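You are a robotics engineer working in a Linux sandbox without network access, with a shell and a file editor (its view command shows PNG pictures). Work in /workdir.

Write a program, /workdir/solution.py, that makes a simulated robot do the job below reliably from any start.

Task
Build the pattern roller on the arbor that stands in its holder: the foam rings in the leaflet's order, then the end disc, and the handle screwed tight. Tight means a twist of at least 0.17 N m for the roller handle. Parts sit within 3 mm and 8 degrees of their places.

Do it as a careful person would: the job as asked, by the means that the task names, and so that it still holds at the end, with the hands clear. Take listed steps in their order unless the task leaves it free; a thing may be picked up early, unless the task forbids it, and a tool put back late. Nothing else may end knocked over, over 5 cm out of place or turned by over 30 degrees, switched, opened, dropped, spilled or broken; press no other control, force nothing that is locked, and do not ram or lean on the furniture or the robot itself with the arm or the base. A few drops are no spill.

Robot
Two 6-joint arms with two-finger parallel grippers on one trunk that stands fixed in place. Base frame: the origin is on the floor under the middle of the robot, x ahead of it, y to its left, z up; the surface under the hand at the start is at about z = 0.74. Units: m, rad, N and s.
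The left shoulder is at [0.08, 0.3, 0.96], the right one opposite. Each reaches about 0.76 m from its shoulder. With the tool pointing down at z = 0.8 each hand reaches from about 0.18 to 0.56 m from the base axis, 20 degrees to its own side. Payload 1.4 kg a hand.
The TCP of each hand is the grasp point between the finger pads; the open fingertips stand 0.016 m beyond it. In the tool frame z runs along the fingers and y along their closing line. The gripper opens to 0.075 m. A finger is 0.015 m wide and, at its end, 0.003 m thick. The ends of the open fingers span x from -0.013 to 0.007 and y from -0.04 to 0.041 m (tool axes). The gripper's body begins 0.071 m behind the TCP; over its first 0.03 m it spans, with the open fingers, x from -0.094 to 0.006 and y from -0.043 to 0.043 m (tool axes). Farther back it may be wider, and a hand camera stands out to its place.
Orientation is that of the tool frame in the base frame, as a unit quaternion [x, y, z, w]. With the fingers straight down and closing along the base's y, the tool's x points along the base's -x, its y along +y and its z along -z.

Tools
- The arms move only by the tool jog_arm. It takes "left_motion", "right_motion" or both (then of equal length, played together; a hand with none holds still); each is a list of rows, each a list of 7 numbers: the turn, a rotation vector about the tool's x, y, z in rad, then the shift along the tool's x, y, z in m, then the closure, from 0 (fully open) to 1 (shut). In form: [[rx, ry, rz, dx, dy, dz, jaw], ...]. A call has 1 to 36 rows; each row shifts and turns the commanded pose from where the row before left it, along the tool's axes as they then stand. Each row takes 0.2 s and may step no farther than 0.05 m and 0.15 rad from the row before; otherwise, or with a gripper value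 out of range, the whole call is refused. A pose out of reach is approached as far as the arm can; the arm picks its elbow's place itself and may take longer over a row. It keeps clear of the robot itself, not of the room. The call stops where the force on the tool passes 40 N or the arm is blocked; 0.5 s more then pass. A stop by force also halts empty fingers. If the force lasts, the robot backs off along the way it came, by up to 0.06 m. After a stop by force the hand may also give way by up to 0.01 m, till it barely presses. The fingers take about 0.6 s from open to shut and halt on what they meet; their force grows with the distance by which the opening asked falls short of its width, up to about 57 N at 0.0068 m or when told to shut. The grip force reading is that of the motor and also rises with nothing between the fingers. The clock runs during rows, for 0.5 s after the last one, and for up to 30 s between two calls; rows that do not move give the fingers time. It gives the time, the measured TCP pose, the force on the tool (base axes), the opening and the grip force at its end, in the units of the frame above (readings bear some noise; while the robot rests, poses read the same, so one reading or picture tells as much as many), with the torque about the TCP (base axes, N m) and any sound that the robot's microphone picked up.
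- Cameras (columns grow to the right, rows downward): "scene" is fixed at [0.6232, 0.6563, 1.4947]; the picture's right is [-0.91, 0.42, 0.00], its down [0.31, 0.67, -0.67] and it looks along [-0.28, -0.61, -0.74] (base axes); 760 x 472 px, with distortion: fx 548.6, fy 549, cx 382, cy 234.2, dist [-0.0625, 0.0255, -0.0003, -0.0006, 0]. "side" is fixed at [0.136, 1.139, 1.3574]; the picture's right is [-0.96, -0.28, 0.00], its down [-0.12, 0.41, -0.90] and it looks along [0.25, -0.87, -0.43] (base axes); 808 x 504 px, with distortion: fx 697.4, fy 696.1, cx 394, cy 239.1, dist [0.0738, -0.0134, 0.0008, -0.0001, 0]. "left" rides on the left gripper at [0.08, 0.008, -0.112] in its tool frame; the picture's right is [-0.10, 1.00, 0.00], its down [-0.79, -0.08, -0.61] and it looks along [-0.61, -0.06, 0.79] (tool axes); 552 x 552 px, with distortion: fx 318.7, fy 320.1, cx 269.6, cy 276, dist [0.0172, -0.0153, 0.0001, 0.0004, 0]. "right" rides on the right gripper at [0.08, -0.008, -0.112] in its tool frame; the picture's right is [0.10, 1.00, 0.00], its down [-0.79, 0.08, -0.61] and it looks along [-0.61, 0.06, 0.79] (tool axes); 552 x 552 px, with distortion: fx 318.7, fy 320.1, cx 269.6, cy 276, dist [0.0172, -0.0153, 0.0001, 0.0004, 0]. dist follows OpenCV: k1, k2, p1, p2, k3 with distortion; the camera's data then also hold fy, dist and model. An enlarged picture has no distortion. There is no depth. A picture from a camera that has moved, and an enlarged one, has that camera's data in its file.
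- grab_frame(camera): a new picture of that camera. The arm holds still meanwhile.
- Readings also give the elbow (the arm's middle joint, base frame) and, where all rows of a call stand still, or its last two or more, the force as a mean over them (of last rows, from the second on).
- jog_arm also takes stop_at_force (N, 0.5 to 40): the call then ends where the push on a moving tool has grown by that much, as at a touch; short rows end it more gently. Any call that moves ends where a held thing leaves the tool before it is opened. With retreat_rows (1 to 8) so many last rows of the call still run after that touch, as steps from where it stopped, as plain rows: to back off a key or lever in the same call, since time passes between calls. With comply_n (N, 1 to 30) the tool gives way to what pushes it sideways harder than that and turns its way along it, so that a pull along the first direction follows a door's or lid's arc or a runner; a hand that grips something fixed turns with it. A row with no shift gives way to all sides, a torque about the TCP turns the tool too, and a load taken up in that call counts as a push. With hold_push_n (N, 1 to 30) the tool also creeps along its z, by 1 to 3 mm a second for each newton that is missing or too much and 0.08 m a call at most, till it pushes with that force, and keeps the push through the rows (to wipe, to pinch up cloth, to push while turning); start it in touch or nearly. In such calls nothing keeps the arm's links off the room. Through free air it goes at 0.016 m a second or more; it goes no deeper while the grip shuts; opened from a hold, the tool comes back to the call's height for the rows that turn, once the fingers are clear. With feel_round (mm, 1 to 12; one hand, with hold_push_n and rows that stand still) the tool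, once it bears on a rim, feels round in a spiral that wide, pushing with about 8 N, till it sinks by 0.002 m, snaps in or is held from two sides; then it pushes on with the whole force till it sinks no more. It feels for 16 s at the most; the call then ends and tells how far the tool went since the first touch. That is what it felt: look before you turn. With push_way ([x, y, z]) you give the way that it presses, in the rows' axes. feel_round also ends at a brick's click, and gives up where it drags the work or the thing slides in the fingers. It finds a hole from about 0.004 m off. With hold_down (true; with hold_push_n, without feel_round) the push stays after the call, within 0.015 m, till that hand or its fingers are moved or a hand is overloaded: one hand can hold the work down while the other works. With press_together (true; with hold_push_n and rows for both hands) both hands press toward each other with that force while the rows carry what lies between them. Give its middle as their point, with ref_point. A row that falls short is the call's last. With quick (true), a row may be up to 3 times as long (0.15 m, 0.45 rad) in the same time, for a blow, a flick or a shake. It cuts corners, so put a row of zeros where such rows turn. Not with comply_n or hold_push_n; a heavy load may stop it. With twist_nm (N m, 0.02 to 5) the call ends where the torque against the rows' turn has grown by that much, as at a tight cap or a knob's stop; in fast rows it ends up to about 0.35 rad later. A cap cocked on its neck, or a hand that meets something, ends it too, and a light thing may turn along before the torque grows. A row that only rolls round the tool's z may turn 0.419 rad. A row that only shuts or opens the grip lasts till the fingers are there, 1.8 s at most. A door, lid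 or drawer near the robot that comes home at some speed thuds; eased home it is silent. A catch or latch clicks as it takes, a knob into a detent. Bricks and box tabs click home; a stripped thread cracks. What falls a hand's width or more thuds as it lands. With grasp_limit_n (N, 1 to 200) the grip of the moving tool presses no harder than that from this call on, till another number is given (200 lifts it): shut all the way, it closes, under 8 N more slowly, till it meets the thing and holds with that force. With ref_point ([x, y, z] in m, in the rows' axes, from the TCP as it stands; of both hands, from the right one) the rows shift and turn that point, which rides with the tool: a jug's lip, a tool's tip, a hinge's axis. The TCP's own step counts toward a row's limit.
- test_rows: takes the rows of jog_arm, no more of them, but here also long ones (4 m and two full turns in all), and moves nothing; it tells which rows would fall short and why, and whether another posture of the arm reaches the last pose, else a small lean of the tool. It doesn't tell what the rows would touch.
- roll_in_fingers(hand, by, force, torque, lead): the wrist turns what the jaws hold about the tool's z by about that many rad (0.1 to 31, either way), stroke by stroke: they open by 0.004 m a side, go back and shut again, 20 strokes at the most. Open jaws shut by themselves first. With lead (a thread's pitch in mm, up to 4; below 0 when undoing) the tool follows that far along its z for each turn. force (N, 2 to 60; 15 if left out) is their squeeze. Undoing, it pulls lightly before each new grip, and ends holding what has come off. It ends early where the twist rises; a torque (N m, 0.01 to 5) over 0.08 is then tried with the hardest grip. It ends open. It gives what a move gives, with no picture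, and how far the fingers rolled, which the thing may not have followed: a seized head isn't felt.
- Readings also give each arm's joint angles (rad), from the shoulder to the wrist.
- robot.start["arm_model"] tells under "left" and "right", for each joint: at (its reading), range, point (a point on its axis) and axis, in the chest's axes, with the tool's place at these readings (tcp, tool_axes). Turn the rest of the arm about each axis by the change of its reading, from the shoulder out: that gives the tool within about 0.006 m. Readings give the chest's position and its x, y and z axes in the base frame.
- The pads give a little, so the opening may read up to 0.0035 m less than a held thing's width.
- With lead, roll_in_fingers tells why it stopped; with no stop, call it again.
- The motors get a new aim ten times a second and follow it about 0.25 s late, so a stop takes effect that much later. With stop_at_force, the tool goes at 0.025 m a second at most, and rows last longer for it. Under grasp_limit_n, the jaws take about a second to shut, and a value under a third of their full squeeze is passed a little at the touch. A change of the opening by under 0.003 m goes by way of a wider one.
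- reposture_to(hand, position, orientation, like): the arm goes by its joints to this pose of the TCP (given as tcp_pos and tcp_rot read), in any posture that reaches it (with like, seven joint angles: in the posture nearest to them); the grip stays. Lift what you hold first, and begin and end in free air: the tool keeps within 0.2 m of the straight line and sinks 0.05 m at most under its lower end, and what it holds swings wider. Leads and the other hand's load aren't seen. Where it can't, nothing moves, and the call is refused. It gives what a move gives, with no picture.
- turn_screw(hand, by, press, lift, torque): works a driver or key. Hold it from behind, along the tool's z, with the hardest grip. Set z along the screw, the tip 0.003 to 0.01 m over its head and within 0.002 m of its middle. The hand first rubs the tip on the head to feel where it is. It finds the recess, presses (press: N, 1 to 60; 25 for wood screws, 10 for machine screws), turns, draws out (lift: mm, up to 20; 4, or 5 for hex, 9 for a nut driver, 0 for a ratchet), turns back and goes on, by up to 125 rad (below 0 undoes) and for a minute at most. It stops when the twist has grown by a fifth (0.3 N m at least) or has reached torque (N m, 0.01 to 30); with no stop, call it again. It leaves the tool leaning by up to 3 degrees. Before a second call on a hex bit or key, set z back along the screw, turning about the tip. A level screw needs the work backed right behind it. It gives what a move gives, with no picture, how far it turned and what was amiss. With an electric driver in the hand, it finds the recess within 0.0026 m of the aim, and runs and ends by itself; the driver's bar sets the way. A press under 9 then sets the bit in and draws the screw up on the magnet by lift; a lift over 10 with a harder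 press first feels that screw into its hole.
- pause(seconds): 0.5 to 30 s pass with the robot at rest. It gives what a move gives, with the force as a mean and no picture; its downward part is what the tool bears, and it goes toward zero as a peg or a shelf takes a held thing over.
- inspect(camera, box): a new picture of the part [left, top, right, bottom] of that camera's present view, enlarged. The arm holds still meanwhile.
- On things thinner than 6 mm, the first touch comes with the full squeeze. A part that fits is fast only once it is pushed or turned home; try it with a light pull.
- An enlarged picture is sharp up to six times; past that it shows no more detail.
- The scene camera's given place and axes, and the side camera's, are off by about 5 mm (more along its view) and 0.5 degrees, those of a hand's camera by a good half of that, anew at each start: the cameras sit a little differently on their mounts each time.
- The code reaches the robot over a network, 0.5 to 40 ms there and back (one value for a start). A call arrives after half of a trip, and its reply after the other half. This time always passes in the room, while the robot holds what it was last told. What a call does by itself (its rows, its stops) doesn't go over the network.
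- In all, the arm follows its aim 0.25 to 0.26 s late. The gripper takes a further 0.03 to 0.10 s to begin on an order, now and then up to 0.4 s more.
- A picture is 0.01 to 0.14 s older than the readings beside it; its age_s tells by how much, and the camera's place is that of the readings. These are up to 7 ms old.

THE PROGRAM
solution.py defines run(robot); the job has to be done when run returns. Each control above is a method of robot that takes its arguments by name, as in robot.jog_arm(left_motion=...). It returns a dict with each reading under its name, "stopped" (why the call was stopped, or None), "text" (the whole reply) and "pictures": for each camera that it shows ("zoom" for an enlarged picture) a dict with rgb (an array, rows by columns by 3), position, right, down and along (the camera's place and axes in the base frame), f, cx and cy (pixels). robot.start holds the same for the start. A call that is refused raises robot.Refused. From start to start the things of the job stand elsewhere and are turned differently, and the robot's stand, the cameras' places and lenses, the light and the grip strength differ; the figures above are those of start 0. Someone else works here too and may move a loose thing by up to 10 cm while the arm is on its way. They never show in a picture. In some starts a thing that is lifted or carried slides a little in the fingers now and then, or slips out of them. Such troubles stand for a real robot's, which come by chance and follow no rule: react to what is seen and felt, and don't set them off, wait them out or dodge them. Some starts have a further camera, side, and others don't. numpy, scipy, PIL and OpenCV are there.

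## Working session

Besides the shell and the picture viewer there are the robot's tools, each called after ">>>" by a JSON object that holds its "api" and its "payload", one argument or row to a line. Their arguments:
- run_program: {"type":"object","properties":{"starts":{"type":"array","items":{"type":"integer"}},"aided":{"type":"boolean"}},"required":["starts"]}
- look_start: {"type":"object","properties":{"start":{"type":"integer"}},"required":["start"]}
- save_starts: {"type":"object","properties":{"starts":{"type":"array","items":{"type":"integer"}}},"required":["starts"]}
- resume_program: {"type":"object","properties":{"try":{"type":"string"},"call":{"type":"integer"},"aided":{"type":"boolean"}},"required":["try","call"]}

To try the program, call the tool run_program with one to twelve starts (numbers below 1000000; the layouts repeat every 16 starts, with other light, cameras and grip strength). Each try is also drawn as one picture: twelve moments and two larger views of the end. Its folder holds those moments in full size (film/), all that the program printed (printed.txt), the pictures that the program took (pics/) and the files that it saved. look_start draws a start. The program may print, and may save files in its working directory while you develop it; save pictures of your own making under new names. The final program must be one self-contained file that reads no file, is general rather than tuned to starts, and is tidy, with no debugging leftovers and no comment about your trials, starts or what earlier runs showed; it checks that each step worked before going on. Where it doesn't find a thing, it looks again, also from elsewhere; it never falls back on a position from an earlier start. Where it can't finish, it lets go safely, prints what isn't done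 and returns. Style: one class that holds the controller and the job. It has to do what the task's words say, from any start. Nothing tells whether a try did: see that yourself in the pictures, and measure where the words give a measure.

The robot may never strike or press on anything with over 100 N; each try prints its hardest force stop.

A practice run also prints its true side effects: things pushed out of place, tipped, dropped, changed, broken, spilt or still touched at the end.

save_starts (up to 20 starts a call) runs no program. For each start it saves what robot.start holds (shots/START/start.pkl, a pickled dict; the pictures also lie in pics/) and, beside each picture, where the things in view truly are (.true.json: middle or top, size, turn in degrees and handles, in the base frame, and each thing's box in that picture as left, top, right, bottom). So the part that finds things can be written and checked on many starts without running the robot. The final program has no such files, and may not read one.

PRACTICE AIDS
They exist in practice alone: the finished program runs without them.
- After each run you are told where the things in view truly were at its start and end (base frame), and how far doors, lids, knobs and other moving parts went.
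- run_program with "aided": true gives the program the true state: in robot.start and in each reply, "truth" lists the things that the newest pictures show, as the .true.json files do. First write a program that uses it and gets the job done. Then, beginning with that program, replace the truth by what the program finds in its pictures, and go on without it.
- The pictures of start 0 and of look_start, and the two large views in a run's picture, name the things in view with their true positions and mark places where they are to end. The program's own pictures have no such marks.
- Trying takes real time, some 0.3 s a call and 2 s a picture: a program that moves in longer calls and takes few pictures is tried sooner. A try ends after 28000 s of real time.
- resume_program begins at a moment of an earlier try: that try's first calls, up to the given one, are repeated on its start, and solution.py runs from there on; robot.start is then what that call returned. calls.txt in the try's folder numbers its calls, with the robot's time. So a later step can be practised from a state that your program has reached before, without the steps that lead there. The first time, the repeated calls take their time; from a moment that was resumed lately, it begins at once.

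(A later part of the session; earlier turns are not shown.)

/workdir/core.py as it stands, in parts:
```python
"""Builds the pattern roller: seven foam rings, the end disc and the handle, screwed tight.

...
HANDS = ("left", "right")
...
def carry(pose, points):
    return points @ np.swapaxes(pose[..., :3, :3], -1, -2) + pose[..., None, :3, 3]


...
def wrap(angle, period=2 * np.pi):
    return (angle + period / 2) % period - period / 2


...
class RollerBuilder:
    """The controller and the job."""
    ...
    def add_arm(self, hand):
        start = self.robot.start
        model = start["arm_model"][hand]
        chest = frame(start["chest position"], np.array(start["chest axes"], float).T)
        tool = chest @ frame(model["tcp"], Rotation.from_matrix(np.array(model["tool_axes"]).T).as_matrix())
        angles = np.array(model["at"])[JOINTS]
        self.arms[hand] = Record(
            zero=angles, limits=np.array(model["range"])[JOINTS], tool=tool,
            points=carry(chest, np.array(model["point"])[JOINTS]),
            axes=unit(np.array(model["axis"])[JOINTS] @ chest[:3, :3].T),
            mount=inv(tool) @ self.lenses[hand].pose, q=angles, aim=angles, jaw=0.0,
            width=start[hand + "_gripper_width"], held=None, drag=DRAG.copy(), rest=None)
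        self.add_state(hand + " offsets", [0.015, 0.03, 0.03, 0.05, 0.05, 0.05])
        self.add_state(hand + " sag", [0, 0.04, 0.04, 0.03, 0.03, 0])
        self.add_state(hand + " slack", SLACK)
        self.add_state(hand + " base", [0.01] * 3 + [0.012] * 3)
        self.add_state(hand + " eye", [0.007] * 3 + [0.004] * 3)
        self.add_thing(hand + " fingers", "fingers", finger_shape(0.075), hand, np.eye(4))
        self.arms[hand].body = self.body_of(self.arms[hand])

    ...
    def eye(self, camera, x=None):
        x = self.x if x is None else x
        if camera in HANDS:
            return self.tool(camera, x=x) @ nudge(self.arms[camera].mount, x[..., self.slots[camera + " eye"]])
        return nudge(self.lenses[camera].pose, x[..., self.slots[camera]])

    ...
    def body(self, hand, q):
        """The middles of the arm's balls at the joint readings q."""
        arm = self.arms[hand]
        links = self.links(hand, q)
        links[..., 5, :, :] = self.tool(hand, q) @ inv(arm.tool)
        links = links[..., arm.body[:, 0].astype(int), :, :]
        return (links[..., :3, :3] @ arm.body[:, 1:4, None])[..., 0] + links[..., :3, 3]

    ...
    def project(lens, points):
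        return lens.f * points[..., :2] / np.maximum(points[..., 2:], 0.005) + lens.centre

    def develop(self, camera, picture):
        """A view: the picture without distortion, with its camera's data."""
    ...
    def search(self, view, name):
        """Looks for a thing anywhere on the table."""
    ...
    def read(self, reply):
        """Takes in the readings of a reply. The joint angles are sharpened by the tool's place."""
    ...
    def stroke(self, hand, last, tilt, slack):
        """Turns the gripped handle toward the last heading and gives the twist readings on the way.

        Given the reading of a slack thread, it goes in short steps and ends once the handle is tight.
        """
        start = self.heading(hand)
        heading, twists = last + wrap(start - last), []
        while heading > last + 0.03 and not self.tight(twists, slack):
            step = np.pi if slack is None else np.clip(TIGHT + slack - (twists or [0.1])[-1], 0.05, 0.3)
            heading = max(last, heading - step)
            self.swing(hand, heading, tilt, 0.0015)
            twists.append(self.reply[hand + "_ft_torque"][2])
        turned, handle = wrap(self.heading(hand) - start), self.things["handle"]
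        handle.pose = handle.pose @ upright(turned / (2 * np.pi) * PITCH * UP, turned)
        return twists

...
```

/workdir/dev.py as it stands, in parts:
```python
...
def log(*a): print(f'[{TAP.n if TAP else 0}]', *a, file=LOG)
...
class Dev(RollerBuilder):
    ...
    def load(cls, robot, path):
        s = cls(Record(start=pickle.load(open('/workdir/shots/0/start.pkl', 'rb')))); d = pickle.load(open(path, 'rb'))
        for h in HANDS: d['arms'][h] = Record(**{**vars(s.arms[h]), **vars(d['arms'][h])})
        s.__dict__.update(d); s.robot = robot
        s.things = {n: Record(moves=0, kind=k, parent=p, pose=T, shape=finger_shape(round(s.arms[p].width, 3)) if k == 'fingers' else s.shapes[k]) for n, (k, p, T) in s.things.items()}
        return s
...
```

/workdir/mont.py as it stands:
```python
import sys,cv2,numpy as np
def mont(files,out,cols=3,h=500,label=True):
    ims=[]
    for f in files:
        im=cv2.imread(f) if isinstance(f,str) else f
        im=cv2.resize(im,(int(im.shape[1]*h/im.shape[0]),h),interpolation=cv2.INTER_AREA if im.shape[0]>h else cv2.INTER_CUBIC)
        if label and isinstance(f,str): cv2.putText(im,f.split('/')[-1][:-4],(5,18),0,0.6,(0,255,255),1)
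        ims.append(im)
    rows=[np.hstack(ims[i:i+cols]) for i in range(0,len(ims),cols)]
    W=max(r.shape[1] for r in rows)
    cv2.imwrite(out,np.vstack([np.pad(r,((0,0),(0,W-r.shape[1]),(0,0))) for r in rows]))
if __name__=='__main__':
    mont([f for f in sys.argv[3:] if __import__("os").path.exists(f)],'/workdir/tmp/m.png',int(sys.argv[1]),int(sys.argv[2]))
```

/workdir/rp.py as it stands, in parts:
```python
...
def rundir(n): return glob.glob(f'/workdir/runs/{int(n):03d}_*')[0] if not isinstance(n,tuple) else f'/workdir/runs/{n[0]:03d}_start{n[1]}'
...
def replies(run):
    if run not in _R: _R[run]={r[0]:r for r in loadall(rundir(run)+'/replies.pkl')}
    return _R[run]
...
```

```bash
cd /workdir && grep -n -E '>> (fetch|mount)' runs/013_start11/log.txt | sed -E 's/ t=.*//' | tr '\n' ';'; echo; ./lg 13 11 140 215 'moved|obs .*True' | cut -c1-130 | head -70
```

```text
116:[15] >> fetch dotted;131:[24] >> mount left;162:[41] >> fetch ribbed;181:[50] >> mount left;237:[79] >> fetch diamond;253:[89] >> mount left;285:[104] >> fetch striped;296:[112] >> mount left;326:[125] >> fetch diamond;339:[133] >> mount left;461:[183] >> fetch ribbed;473:[192] >> mount left;524:[215] >> fetch dotted;539:[224] >> mount left;585:[244] >> fetch disc;602:[256] >> mount left;659:[281] >> fetch handle;
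[140] seen rel [-0.2 -0.0 0.3] [ 0.8 0.1 185.1] F [2.0, -1.3, 0.5] [0.01, 0.03, 0.03] w 0.0464 18.5
[141] travel left 1 err [ 1.5 -16.8 -0.3 -0.3 0.3 0.1] [ 0.3 -0.8 7.7] mv [ 0.0 33.7 0.0 0.0 0.0 0.0]
[143] travel left 1 err [ 0.7 -1.2 0.4 -1.6 -0.3 -0.1] [ 0.2 -0.4 0.5] mv [ 0.0 -21.0 0.0 0.0 0.0 0.0]
[144] seen rel [-0.6 0.1 0.5] [ 0.6 -0.5 187.7] F [-2.5, 0.2, -1.5] [-0.03, 0.0, -0.02] w 0.0464 19.4
[144] >> line_up left 0.182 4.71238898038469 (0.025, 0.0013, 0.0025)
[145] seen rel [-0.5 0.1 0.5] [ 0.6 -0.6 187.7] F [-2.5, 0.2, -1.5] [-0.03, 0.0, -0.02] w 0.0464 19.4
[146] travel left 1 err [ -0.4 -15.4 -1.8 0.3 0.2 0.1] [ 0.8 -0.1 7.5] mv [ 0.0 39.5 0.0 0.0 0.0 0.0]
[148] travel left 1 err [-1.6 6.2 -0.1 -0.5 -0.2 -0.1] [ 0.3 0.7 -2.7] mv [ 0.0 -21.5 0.0 0.0 0.0 0.0]
[149] seen rel [-0.2 -0.0 0.5] [ 0.6 -0.7 184.0] F [-0.1, -0.1, -0.9] [0.0, -0.02, -0.01] w 0.0464 19.1
[149] >> line_up left 0.182 4.71238898038469 (0.025, 0.0013, 0.0025)
[150] travel left 1 err [-0.3 1.9 -1.1 1.7 0.2 -5.2] [ 0.0 0.4 -0.6] mv [ 0.0 -5.0 0.0 2.2 0.0 -8.8]
[151] seen rel [-0.3 -0.3 -0.2] [ 1.3 -0.6 185.5] F [-1.1, 0.8, -1.7] [-0.02, -0.01, 0.01] w 0.0463 19.4
[152] travel left 1 err [ 0.3 -16.2 -0.3 -1.9 -0.2 0.1] [ 0.8 -0.5 7.5] mv [ 0.0 34.6 0.0 0.0 0.0 0.0]
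[154] travel left 1 err [-0.6 5.7 -0.1 -0.3 0.3 -0.1] [ 0.1 0.3 -2.5] mv [ 0.0 -21.4 0.0 0.0 0.0 0.0]
[155] seen rel [-0.3 -0.3 -0.1] [ 1.1 -1.2 184.5] F [-2.6, -0.8, -2.0] [0.02, -0.04, 0.03] w 0.0464 18.9
[155] >> line_up left 0.182 4.71238898038469 (0.025, 0.0013, 0.0025)
[156] travel left 1 err [ 0.3 3.2 -1.5 2.7 5.7 -0.9] [-0.0 0.9 -1.2] mv [ 0.0 -3.0 0.0 -2.3 -9.9 6.0]
[157] travel left 1 err [-1.5 -7.6 1.8 -1.8 -1.8 0.0] [0.2 0.3 3.0] mv [ 0.0 -2.9 0.0 0.0 -5.3 0.0]
[158] travel left 1 err [-0.3 3.6 -1.6 2.0 -1.1 0.0] [-0.1 -0.0 -1.2] mv [ 0.0 6.8 0.0 0.0 -1.9 0.0]
[159] seen rel [-0.1 0.4 -0.2] [ -1.2 -0.7 185.2] F [-1.6, -0.1, -1.5] [-0.03, -0.06, 0.02] w 0.0464 18.9
[160] travel left 1 err [ -0.5 -15.8 -0.3 -0.2 0.2 -0.1] [0.6 0.1 7.2] mv [ 0.0 33.7 0.0 0.0 0.0 0.0]
[162] travel left 1 err [ 0.2 -5.9 -0.1 -0.1 1.9 0.0] [0.2 0.2 2.7] mv [ 0.0 -22.0 0.0 0.0 0.0 0.0]
[163] seen rel [-0.7 0.6 -0.2] [ -1.1 -1.2 189.8] F [-0.8, 0.0, -0.8] [0.01, -0.02, -0.01] w 0.0464 19.5
[163] >> line_up left 0.182 4.71238898038469 (0.025, 0.0013, 0.0025)
[164] travel left 1 err [ 0.1 -1.3 0.4 -0.6 3.9 -0.1] [0.2 0.5 0.5] mv [0.0 6.4 0.0 8.0 3.0 0.0]
[165] seen rel [-0.1 0.0 -0.0] [ 0.8 0.5 186.8] F [-5.0, 1.1, -3.4] [-0.03, -0.02, 0.01] w 0.0464 19.6
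[166] travel left 1 err [ 0.3 -16.7 -1.9 -0.0 -0.0 0.2] [ 0.8 -0.5 8.1] mv [ 0.0 37.6 0.0 0.0 0.0 0.0]
[168] travel left 1 err [ 1.1 4.4 -0.1 -0.1 0.2 -0.2] [-0.1 -0.4 -1.9] mv [ 0.0 -20.2 0.0 0.0 0.0 0.0]
[169] seen rel [ 0.1 0.0 -0.0] [ 0.9 0.1 185.1] F [0.0, -0.2, -1.3] [0.03, 0.01, -0.03] w 0.0464 18.8
[169] >> line_up left 0.182 4.71238898038469 (0.025, 0.0013, 0.0025)
[170] travel left 1 err [-1.9 1.2 0.0 -0.8 -0.2 0.1] [ 0.4 0.8 -0.5] mv [ 0.0 -1.5 0.0 -6.0 0.0 0.0]
[171] seen rel [-0.3 0.1 0.1] [ 0.5 -1.6 185.6] F [0.9, -0.4, 0.4] [0.0, 0.05, 0.02] w 0.0463 19.2
[172] travel left 1 err [ -0.3 -15.8 -0.4 -0.4 0.0 -0.1] [ 0.6 -0.1 7.2] mv [ 0.0 34.7 0.0 0.0 0.0 0.0]
[174] travel left 1 err [-0.1 0.5 0.2 -0.2 -0.0 -0.0] [ 0.0 0.0 -0.2] mv [ 0.0 -21.9 0.0 0.0 0.0 0.0]
[175] seen rel [-0.5 0.2 0.1] [ 0.5 -2.0 186.9] F [0.7, -1.2, -0.9] [0.01, 0.04, -0.01] w 0.0463 18.8
[175] >> line_up left 0.182 4.71238898038469 (0.025, 0.0013, 0.0025)
[176] travel left 1 err [-0.5 -0.3 0.3 0.8 -1.6 -2.2] [-0.2 0.2 -0.0] mv [4.8 0.0 0.0 4.7 0.0 2.1]
[177] seen rel [-0.2 0.1 -0.1] [ -0.3 -0.2 186.6] F [-1.6, 0.1, -0.8] [0.01, 0.01, -0.01] w 0.0464 19.3
[178] travel left 1 err [ 0.9 2.9 -0.2 -0.1 1.5 0.1] [-0.1 -0.2 -1.3] mv [ 0.0 37.0 0.0 0.0 0.0 0.0]
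[179] entered rel [ 1.9 -0.7 0.1] [ 0.2 1.3 168.6] F [-0.6, 1.5, -1.3] [-0.07, 0.0, -0.03] w 0.0464 19.4
[179] TRUE diamond ring 1 [0.509, 0.15, 0.916] 180.0 2 [0.907, 0.925] est [511.4 151.2 908.4] 0.1
[180] travel left 3 err [ 2.2 1.0 -11.4 8.7 0.9 1.0] [ 0.8 -1.2 2.5] mv 
[180] let_go rel [-0.1 0.0 -0.1] [ -1.2 -0.9 139.6] F [3.2, 0.4, 0.8] [0.04, 0.0, 0.0] w 0.0464 18.7
[181] TRUE diamond ring 1 [0.511, 0.15, 0.883] 180.0 0 [0.875, 0.891] est [513.6 149.7 879.4] -0.0
[182] travel left 5 err [-1.4 6.3 -8.3 6.6 0.7 -1.9] [ 0.5 0.8 -0.7] mv 
[183] >> fetch ribbed
[183] >> pick cost=0.07 name=ribbed ring 1 hand=left heading=0.85 tilt=0.44 direct=True
[183] >> park right
[184] travel left 3 err [-4.7 -4.8 -8.7 -6.0 0.2 6.4] [4.4 3.0 5.0] mv 
[186] travel left 4 err [ 2.6 -2.1 -7.9 5.7 0.9 2.5] [ 2.1 -0.8 2.9] mv 
[188] travel left 2 err [ 3.0 2.1 -1.1 3.9 -1.4 2.5] [-0.5 -1.9 -0.9] mv 
[189] travel left 1 err [ 0.3 -0.4 -0.1 2.5 -1.5 -1.6] [-0.4 -0.4 0.1] mv [ 0.0 0.0 0.0 -4.4 10.3 0.0]
[191] travel left 4 err [ -0.3 7.6 -10.3 4.3 -0.1 1.4] [ 1.3 0.3 -0.9] mv 
[192] >> mount left
[192] >> bring left
[193] travel left 2 err [ 5.3 -2.4 10.6 -7.8 0.7 -3.9] [-0.9 -2.0 -1.7] mv 
[196] seen rel [-0.0 -0.2 -0.5] [ -3.3 0.8 228.8] F [-1.6, 0.3, -1.4] [0.0, -0.04, -0.07] w 0.0464 18.7
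[197] travel left 1 err [ -1.5 -7.4 13.3 -10.4 2.4 2.0] [-0.1 1.1 -0.2] mv 
[197] >> line_up left 0.182 3.141592653589793 (0.025, 0.0013, 0.0025)
[198] travel left 2 err [-3.4 6.6 -8.7 6.2 -0.6 -0.6] [ 1.0 1.3 -0.6] mv 
[199] travel left 1 err [-3.9 -8.4 1.2 -2.0 0.2 0.1] [0.9 1.7 3.6] mv [ 3.5 -1.9 0.0 1.9 0.0 0.0]
[200] travel left 1 err [-1.9 2.1 -0.2 0.2 -0.3 -0.1] [ 0.2 0.8 -0.9] mv [4.0 8.1 0.0 0.0 0.0 0.0]
[201] seen rel [-0.3 0.0 0.1] [ 1.0 -0.9 184.6] F [3.7, -0.4, 0.4] [-0.04, 0.01, 0.01] w 0.0463 18.8
[202] travel left 1 err [ 0.0 -16.8 0.7 -1.8 0.9 0.2] [ 0.7 -0.1 7.4] mv [ 0.0 32.5 0.0 0.0 0.0 0.0]
[204] travel left 1 err [-1.5 -1.2 6.7 -1.8 -0.7 -0.2] [-0.9 0.9 -1.4] mv [ 0.0 -21.5 0.0 0.0 0.0 0.0]
[205] seen rel [-0.3 0.0 0.1] [ 1.2 -0.1 185.9] F [6.8, -2.5, 2.0] [0.04, 0.09, 0.02] w 0.0463 18.1
[205] >> line_up left 0.182 3.141592653589793 (0.025, 0.0013, 0.0025)
[206] travel left 1 err [ 0.1 -0.7 0.5 -5.7 -3.0 -0.0] [ 1.0 -0.9 0.5] mv [ 0.0 0.0 0.0 -2.6 -6.1 0.0]
[207] travel left 1 err [-0.5 1.0 -0.5 -4.6 -1.2 0.1] [ 1.1 -0.3 -0.0] mv [0.0 0.0 0.0 5.4 3.1 0.0]
[208] travel left 1 err [-0.3 0.2 -0.1 4.1 -1.8 -0.2] [-1.0 0.1 -0.3] mv [0.0 0.0 0.0 4.8 0.0 0.0]
```

```bash
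cd /workdir && cat > t_enter.py <<'E'
import sys,glob,re,numpy as np
rows=[]
for run in sys.argv[1:]:
  for d in sorted(glob.glob(f'/workdir/runs/{int(run):03d}_*')):
    L=open(d+'/log.txt').read()
    for p in re.split(r'\[\d+\] >> ',L):
        if p.startswith('line_up'):
            mouth=float(p.split()[2])
            m=re.search(r'(.*)travel \w+ 1 err[^\n]*mv \[ *-?0.0 +([2-9]\d\.\d) +-?0.0 +-?0.0 +-?0.0 +-?0.0\]',p,re.S)
            if not m: continue
            s=re.findall(r'seen +rel \[([^\]]*)\] \[([^\]]*)\]',m.group(1))
            if not s: continue
            v=[float(x) for x in (s[-1][0]+' '+s[-1][1]).split()]
            rows.append([mouth,int(d.split('start')[1]),'entered' in p]+v)
r=np.array(rows)
for name,sel in (('ring',r[:,0]<0.2),('stud',r[:,0]>0.2)):
    a=r[sel]; lat=abs(a[:,6:8]).max(1)
    print(name,len(a))
    for lo,hi in ((0,.35),(.35,.55),(.55,.75),(.75,1.05),(1.05,5)):
        k=(lat>=lo)&(lat<hi); print('  lat',lo,hi,k.sum(),a[k,2].mean() if k.any() else '')
    if name=='ring':
        for lo,hi in ((0,.25),(.25,.55),(.55,5)):
            k=(abs(a[:,5])>=lo)&(abs(a[:,5])<hi); print('  yaw',lo,hi,k.sum(),a[k,2].mean() if k.any() else '')
E
python3 t_enter.py 12 13
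```

```text
ring 212
  lat 0 0.35 29 0.5517241379310345
  lat 0.35 0.55 29 0.5862068965517241
  lat 0.55 0.75 33 0.5757575757575758
  lat 0.75 1.05 38 0.4473684210526316
  lat 1.05 5 83 0.21686746987951808
  yaw 0 0.25 144 0.4652777777777778
  yaw 0.25 0.55 56 0.26785714285714285
  yaw 0.55 5 12 0.4166666666666667
stud 21
  lat 0 0.35 15 1.0
  lat 0.35 0.55 5 1.0
  lat 0.55 0.75 1 1.0
  lat 0.75 1.05 0 
  lat 1.05 5 0 
```

```bash
cd /workdir && for s in 3 5 6 8 9 10 11 13 14; do echo "== $s"; grep -E 'STROKE|GAP' runs/013_start$s/log.txt | tail -5 | sed -E 's/  +/ /g' | cut -c1-170; done; python3 - <<'E'
from rp import *
R=replies((13,5)); n=max(k for k in R if 'truth' in R[k][3] and R[k][3]['truth'] and any('handle' in t['name'] for t in R[k][3]['truth']))
for t in R[n][3]['truth']:
    if 'handle' in t['name'] or 'arbor' in t['name']: print(t)
E
```

```text
== 3
[346] GAP 0.11 [-0.1 -0.1 0.0] [ -0.1 0.2 193.1]
[355] STROKE 38 -> -83 0.03 [-0.01, 0.0, -0.01, 0.07, 0.05, 0.07, 0.14, 0.14] [-0.5, -0.3, 0.0] 0.0234
[358] GAP -0.13 [-0.1 -0.0 0.0] [ 0.0 0.3 192.9]
[363] STROKE 37 -> 14 0.03 [0.28, 0.32, 0.44, 0.43] [0.7, -1.6, 0.0] 0.0234
[365] GAP -0.05 [-0.4 -0.0 0.0] [ 0.1 0.4 192.9]
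== 5
[290] GAP 0.22 [-0.3 -0.0 0.0] [ -0.4 -0.1 193.2]
[300] STROKE 23 -> -96 0.02 [0.03, 0.0, 0.01, 0.03, 0.07, 0.13, 0.24, 0.26, 0.31] [-1.0, -1.0, -0.5] 0.0235
[303] GAP 0.00 [-0.3 -0.0 -0.0] [ -0.3 0.1 192.9]
[306] STROKE 24 -> 9 0.02 [0.48, 0.53] [0.1, -2.3, 0.3] 0.0235
[308] GAP 0.05 [-0.3 0.0 -0.0] [ -0.1 0.2 193.0]
== 6
[767] GAP 0.12 [ 0.0 -0.2 -0.0] [ -1.0 -0.2 193.2]
[778] STROKE 87 -> -31 0.01 [-0.02, -0.01, 0.0, -0.02, 0.0, 0.14, 0.3, 0.33, 0.31, 0.39] [-3.2, -3.1, -0.1] 0.0235
[781] GAP -0.09 [ 0.0 -0.2 0.0] [ -1.0 -0.1 193.0]
[785] STROKE -269 -> 77 0.01 [0.48, 0.6] [1.9, -0.2, -0.3] 0.0238
[787] GAP -0.08 [-0.0 -0.2 0.0] [ -1.0 0.1 193.0]
== 8
[337] GAP 0.10 [0.2 0.2 0.0] [ -0.5 0.4 193.1]
[346] STROKE 27 -> -93 0.02 [0.01, 0.02, 0.03, 0.06, 0.01, 0.03, 0.18, 0.22] [-11.7, 0.6, -0.4] 0.0235
[349] GAP -0.11 [0.1 0.2 0.0] [ -0.4 0.4 192.9]
[354] STROKE 27 -> 5 0.02 [0.29, 0.34, 0.44, 0.44] [1.7, -2.5, 0.9] 0.0235
[356] GAP -0.20 [-0.4 0.9 0.0] [ -0.0 0.7 192.8]
== 9
[374] GAP 0.08 [-0.1 -0.1 0.0] [ -0.6 0.3 192.6]
[383] STROKE 26 -> -93 0.02 [0.07, -0.02, 0.06, 0.02, 0.08, 0.07, 0.16, 0.2] [-6.2, 0.4, 0.0] 0.0234
[386] GAP -0.10 [-0.1 -0.1 -0.0] [ -0.5 0.4 192.4]
[389] STROKE 27 -> 12 0.02 [0.41, 0.44] [2.3, -4.2, 0.6] 0.0238
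[391] GAP -0.03 [-0.2 -0.1 -0.0] [ -0.3 0.6 192.5]
== 10
[313] GAP 0.60 [-0.2 0.1 0.0] [ -0.4 0.0 193.6]
[322] STROKE 29 -> -91 0.03 [0.02, 0.06, 0.07, 0.08, 0.05, 0.04, -0.01, 0.02] [1.6, -0.9, 0.4] 0.0234
[325] GAP 0.17 [-0.2 0.0 -0.0] [ -0.4 -0.0 193.2]
[336] STROKE 29 -> -83 0.03 [0.05, 0.07, 0.04, 0.06, 0.12, 0.21, 0.32, 0.3, 0.39, 0.46] [0.7, -2.0, -0.1] 0.0234
[338] GAP -0.13 [-0.1 0.4 0.0] [ -0.2 -0.0 192.9]
== 11
[405] GAP 0.11 [-0.3 -0.1 0.0] [ -0.2 -0.1 193.0]
[414] STROKE 37 -> -83 0.03 [0.07, 0.03, 0.03, 0.02, 0.08, 0.06, 0.17, 0.2] [4.8, 0.2, 1.9] 0.0233
[417] GAP -0.12 [-0.4 -0.1 0.0] [ 0.0 0.0 192.8]
[422] STROKE 38 -> 16 0.03 [0.31, 0.33, 0.48, 0.48] [-0.8, -1.4, 0.7] 0.0235
[424] GAP -0.09 [-0.3 0.0 0.0] [ 0.1 0.2 192.9]
== 13
[381] GAP -0.03 [0.0 0.2 0.0] [ 0.0 0.6 193.0]
[393] STROKE -5 -> -66 0.03 [0.04, 0.03, 0.06, 0.1] [0.2, 0.2, -0.2] 0.0234
[396] GAP -0.10 [-0.0 0.2 0.0] [ -0.1 0.6 193.0]
[407] STROKE -5 -> -55 0.03 [0.1, 0.23, 0.25, 0.26, 0.38, 0.44] [2.4, -2.4, 1.5] 0.0236
[409] GAP -0.17 [-0.4 0.0 0.0] [ 0.0 0.6 192.9]
== 14
[310] GAP 0.20 [-0.0 -0.3 0.0] [ -0.3 -0.4 193.2]
[321] STROKE 48 -> -70 0.04 [0.03, 0.04, 0.05, 0.05, 0.1, 0.16, 0.33, 0.32, 0.36, 0.42] [0.8, -0.3, 0.1] 0.0236
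[324] GAP -0.08 [-0.0 -0.3 -0.0] [ -0.3 -0.3 192.9]
[328] STROKE 52 -> 37 0.04 [0.59, 0.54] [3.6, -2.4, 2.9] 0.0238
[330] GAP -0.03 [-0.1 -0.3 -0.0] [ -0.4 -0.2 192.9]
{'name': 'roller handle', 'centre': [0.46, 0.05, 0.963], 'size': [0.024, 0.028, 0.06], 'yaw': -77.0, 'tilt': 0, 'foot_top_z': [0.933, 0.993]}
```

```bash
cd /workdir && cat > t_tw.py <<'E'
from rp import *
run=int(sys.argv[1]); N=int(sys.argv[2])
for st in map(int,sys.argv[3:]):
    R=replies((run,st)); print('==',st); last=None
    L=open(rundir((run,st))+'/log.txt').read(); import re
    z=int(re.findall(r'\[(\d+)\] STROKE',L)[-1])
    for n in range(z-N,z+5):
        if n not in R: break
        _,name,k,r=R[n]
        if name!='jog_arm': continue
        h=[x for x in HANDS if x+'_motion' in k][0]; T=r['truth']
        a=[t for t in T if 'arbor' in t['name']]; rings=sorted([t for t in T if 'ring' in t['name']],key=lambda t:t['centre'][2])
        g=lambda s:[t['yaw'] for t in T if s in t['name']]
        print(n,r[h+'_ft_torque'][2],'w',r[h+'_gripper_width'],'arbor',[(t['yaw'],t['tilt']) for t in a],'rings',[int(wrap(t['yaw']-(a[0]['yaw'] if a else 0),90)) for t in rings],'disc',g('end disc'),'handle',g('roller handle'))
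E
python3 t_tw.py 13 16 5 6 10
```

```text
== 5
291 0.05 w 0.0232 arbor [(-92.0, 0)] rings [-1, 0, 0, 0, 0, 0, 0] disc [-3.0] handle [53.0]
292 0.03 w 0.0232 arbor [(-93.0, 0)] rings [0, 0, 0, 1, 0, 0, 0] disc [-3.0] handle [38.0]
293 0.0 w 0.0232 arbor [(-93.0, 0)] rings [0, 0, 0, 0, 0, 0, 0] disc [-3.0] handle [21.0]
294 0.01 w 0.0232 arbor [(-93.0, 0)] rings [0, 0, 0, 0, 0, 0, 0] disc [-3.0] handle [4.0]
295 0.03 w 0.0232 arbor [(-93.0, 0)] rings [0, 0, 0, 0, 0, 0, 0] disc [-4.0] handle [-13.0]
296 0.07 w 0.0232 arbor [(-93.0, 0)] rings [0, 0, 0, 0, -1, -1, -2] disc [-5.0] handle [-30.0]
297 0.13 w 0.0232 arbor [(-93.0, 0)] rings [0, 0, -1, -1, -2, -2, -3] disc [-7.0] handle [-46.0]
298 0.24 w 0.0232 arbor [(-93.0, 0)] rings [-1, 0, -1, -2, -2, -3, -4] disc [-8.0] handle [-57.0]
299 0.26 w 0.0235 arbor [(-93.0, 0)] rings [-1, 0, -1, -2, -3, -4, -5] disc [-9.0] handle [-63.0]
300 0.31 w 0.0235 arbor [(-94.0, 0)] rings [0, 0, -1, -1, -2, -3, -4] disc [-10.0] handle [-65.0]
301 0.06 w 0.0483 arbor [(-93.0, 0)] rings [0, 0, -1, -2, -3, -4, -5] disc [-10.0] handle [-64.0]
302 -0.03 w 0.0483 arbor [(-93.0, 0)] rings [0, 0, -1, -2, -3, -4, -5] disc [-10.0] handle [-64.0]
304 -0.01 w 0.0235 arbor [(-93.0, 0)] rings [0, 0, -1, -2, -3, -4, -5] disc [-10.0] handle [-64.0]
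305 0.48 w 0.0235 arbor [(-94.0, 0)] rings [0, 0, -1, -2, -3, -4, -6] disc [-12.0] handle [-76.0]
306 0.53 w 0.0235 arbor [(-94.0, 0)] rings [0, 0, -1, -2, -4, -5, -6] disc [-13.0] handle [-78.0]
307 0.12 w 0.0475 arbor [(-93.0, 0)] rings [0, 0, -1, -2, -4, -5, -6] disc [-12.0] handle [-77.0]
309 0.09 w 0.0597 arbor [(-93.0, 0)] rings [0, 0, -1, -2, -4, -5, -6] disc [-12.0] handle [-77.0]
310 -0.07 w 0.0597 arbor [(-93.0, 0)] rings [0, 0, -1, -2, -4, -5, -6] disc [-12.0] handle [-77.0]
== 6
769 -0.02 w 0.0233 arbor [(-92.0, 0)] rings [0, -1, 0, 0, 0, 0, 0] disc [143.0] handle [43.0]
770 -0.01 w 0.0233 arbor [(-92.0, 0)] rings [0, -1, -1, -1, 0, -1, 0] disc [143.0] handle [26.0]
771 0.0 w 0.0233 arbor [(-92.0, 0)] rings [-1, -1, -1, -1, 0, -1, -1] disc [142.0] handle [9.0]
772 -0.02 w 0.0233 arbor [(-92.0, 0)] rings [-1, -1, -1, -1, -1, -1, -1] disc [142.0] handle [-8.0]
773 0.0 w 0.0233 arbor [(-93.0, 0)] rings [0, 0, 0, 0, 0, -1, -1] disc [141.0] handle [-25.0]
774 0.14 w 0.0233 arbor [(-93.0, 0)] rings [0, -1, -1, -1, -1, -2, -2] disc [139.0] handle [-42.0]
775 0.3 w 0.0233 arbor [(-93.0, 0)] rings [-1, -1, -1, -2, -2, -3, -3] disc [138.0] handle [-52.0]
776 0.33 w 0.0235 arbor [(-94.0, 0)] rings [0, 0, 0, -1, -1, -2, -3] disc [137.0] handle [-55.0]
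777 0.31 w 0.0235 arbor [(-94.0, 0)] rings [0, 0, 0, -1, -2, -3, -4] disc [136.0] handle [-57.0]
778 0.39 w 0.0235 arbor [(-94.0, 0)] rings [0, 0, 0, -1, -2, -3, -5] disc [135.0] handle [-59.0]
779 0.05 w 0.0485 arbor [(-93.0, 0)] rings [0, -1, 0, -1, -2, -4, -5] disc [136.0] handle [-59.0]
780 0.06 w 0.0485 arbor [(-93.0, 0)] rings [0, -1, 0, -1, -2, -4, -5] disc [136.0] handle [-59.0]
782 0.05 w 0.0485 arbor [(-93.0, 0)] rings [0, -1, 0, -1, -2, -4, -5] disc [136.0] handle [-59.0]
783 0.08 w 0.0235 arbor [(-93.0, 0)] rings [0, -1, 0, -1, -2, -4, -5] disc [136.0] handle [-59.0]
784 0.48 w 0.0238 arbor [(-94.0, 0)] rings [0, -1, 0, -2, -3, -4, -5] disc [134.0] handle [-68.0]
785 0.6 w 0.0238 arbor [(-94.0, 0)] rings [0, -1, 0, -2, -3, -5, -6] disc [133.0] handle [-70.0]
786 0.08 w 0.0478 arbor [(-93.0, 0)] rings [0, -1, -1, -2, -3, -5, -6] disc [133.0] handle [-69.0]
788 -0.02 w 0.0655 arbor [(-93.0, 0)] rings [0, -1, -1, -2, -3, -5, -6] disc [133.0] handle [-69.0]
789 0.07 w 0.0598 arbor [(-93.0, 0)] rings [0, -1, -1, -2, -3, -5, -6] disc [133.0] handle [-69.0]
== 10
320 0.04 w 0.0234 arbor [(-93.0, 0)] rings [-1, 0, 0, 0, 0, 0, 0] disc [81.0] handle [80.0]
321 -0.01 w 0.0234 arbor [(-92.0, 0)] rings [-1, 0, 0, 0, 0, 0, 0] disc [81.0] handle [63.0]
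322 0.02 w 0.0234 arbor [(-93.0, 0)] rings [0, 0, 0, 0, 0, 0, 0] disc [81.0] handle [59.0]
323 -0.03 w 0.0483 arbor [(-92.0, 0)] rings [-1, -1, -1, -1, -1, -1, -1] disc [81.0] handle [59.0]
324 0.0 w 0.0483 arbor [(-92.0, 0)] rings [-1, -1, -1, -1, -1, -1, -1] disc [81.0] handle [59.0]
326 -0.04 w 0.0234 arbor [(-93.0, 0)] rings [0, 0, 0, 0, 0, 0, 0] disc [81.0] handle [59.0]
327 0.05 w 0.0234 arbor [(-93.0, 0)] rings [-1, 0, 0, 0, 0, 0, 0] disc [80.0] handle [44.0]
328 0.07 w 0.0234 arbor [(-93.0, 0)] rings [0, 0, 0, 0, 0, 0, 0] disc [81.0] handle [27.0]
329 0.04 w 0.0234 arbor [(-93.0, 0)] rings [-1, 0, 0, 0, 0, 0, 0] disc [80.0] handle [10.0]
330 0.06 w 0.0234 arbor [(-93.0, 0)] rings [-1, 0, 0, 0, 0, -1, -1] disc [80.0] handle [-7.0]
331 0.12 w 0.0234 arbor [(-93.0, 0)] rings [-1, 0, 0, 0, -1, -1, -1] disc [79.0] handle [-23.0]
332 0.21 w 0.0234 arbor [(-93.0, 0)] rings [-1, 0, 0, -1, -1, -2, -2] disc [77.0] handle [-37.0]
333 0.32 w 0.0234 arbor [(-93.0, 0)] rings [-1, -1, -1, -1, -1, -2, -3] disc [77.0] handle [-44.0]
334 0.3 w 0.0234 arbor [(-94.0, 0)] rings [0, 0, 0, 0, -1, -2, -2] disc [76.0] handle [-47.0]
335 0.39 w 0.0234 arbor [(-94.0, 0)] rings [-1, 0, 0, 0, -1, -2, -3] disc [75.0] handle [-50.0]
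336 0.46 w 0.0234 arbor [(-94.0, 0)] rings [-1, 0, 0, 0, -1, -2, -4] disc [74.0] handle [-52.0]
337 0.1 w 0.0483 arbor [(-93.0, 0)] rings [-1, 0, 0, 0, -2, -3, -4] disc [75.0] handle [-51.0]
339 0.1 w 0.0603 arbor [(-93.0, 0)] rings [-1, 0, 0, 0, -2, -3, -4] disc [75.0] handle [-51.0]
340 0.04 w 0.0603 arbor [(-93.0, 0)] rings [-1, 0, 0, 0, -2, -3, -4] disc [75.0] handle [-51.0]
```

```bash
cd /workdir && python3 - <<'E'
from rp import *
from mont import mont
import core
S=pickle.load(open(f'shots/2/start.pkl','rb')); b=RollerBuilder(Record(start=S)); h='right'; arm=b.arms[h]
np.set_printoptions(precision=3)
for lean in (-.2,-.4,-.5,-.6,-.65):
    q=np.array([-0.7, lean, 1.75 - lean, 1.0, 1.57, 0]); B=b.body(h,q); r=arm.body[:,4]; up=arm.body[:,0]==1; hd=arm.body[:,0]==5
    D=norm(B[hd][:,None]-B[up],axis=-1)-r[hd][:,None]-r[up]; i,j=np.unravel_index(D.argmin(),D.shape); print(lean,D.min(),B[hd][i],B[up][j],j)
P0=np.array([[0.04,0,0.822],[0.127,0.43,0.03]])
ims=[]
for st,cam in ((4,'side'),(0,'side'),(9,'side'),(14,'scene'),(12,'side'),(3,'scene')):
    S=pickle.load(open(f'shots/{st}/start.pkl','rb'))
    b=RollerBuilder(Record(start=S))
    cam=cam if cam in b.fixed_cameras else 'scene'
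    v=b.develop(cam,S['pictures'][cam]); im=cv2.resize(v.rgb[...,::-1],None,fx=1.5,fy=1.5,interpolation=cv2.INTER_CUBIC)
    im=(255*(im/255.)**0.6).astype(np.uint8)
    c=np.array(list(itertools.product((-1,1),repeat=3)))
    P=b.project(v,carry(inv(b.eye(cam)),P0[0]+c*P0[1]))*1.5
    for i in range(8):
        for j in range(i):
            if (c[i]!=c[j]).sum()==1: cv2.line(im,tuple(P[i].astype(int).tolist()),tuple(P[j].astype(int).tolist()),(0,255,0),1)
    ims.append(im)
mont(ims,'tmp/m.png',3,380)
E
```

```text
-0.2 0.08551044491036708 [ 0.164 -0.397  1.074] [ 0.064 -0.303  1.034] 2
-0.4 0.047935450311487125 [ 0.126 -0.365  1.059] [ 0.053 -0.294  1.029] 2
-0.5 0.028114148714820576 [ 0.107 -0.350  1.047] [ 0.061 -0.301  0.993] 1
-0.6 0.00589101539963998 [ 0.090 -0.335  1.033] [ 0.059 -0.299  0.991] 1
-0.65 -0.005244778959360048 [ 0.082 -0.328  1.026] [ 0.058 -0.298  0.990] 1
```

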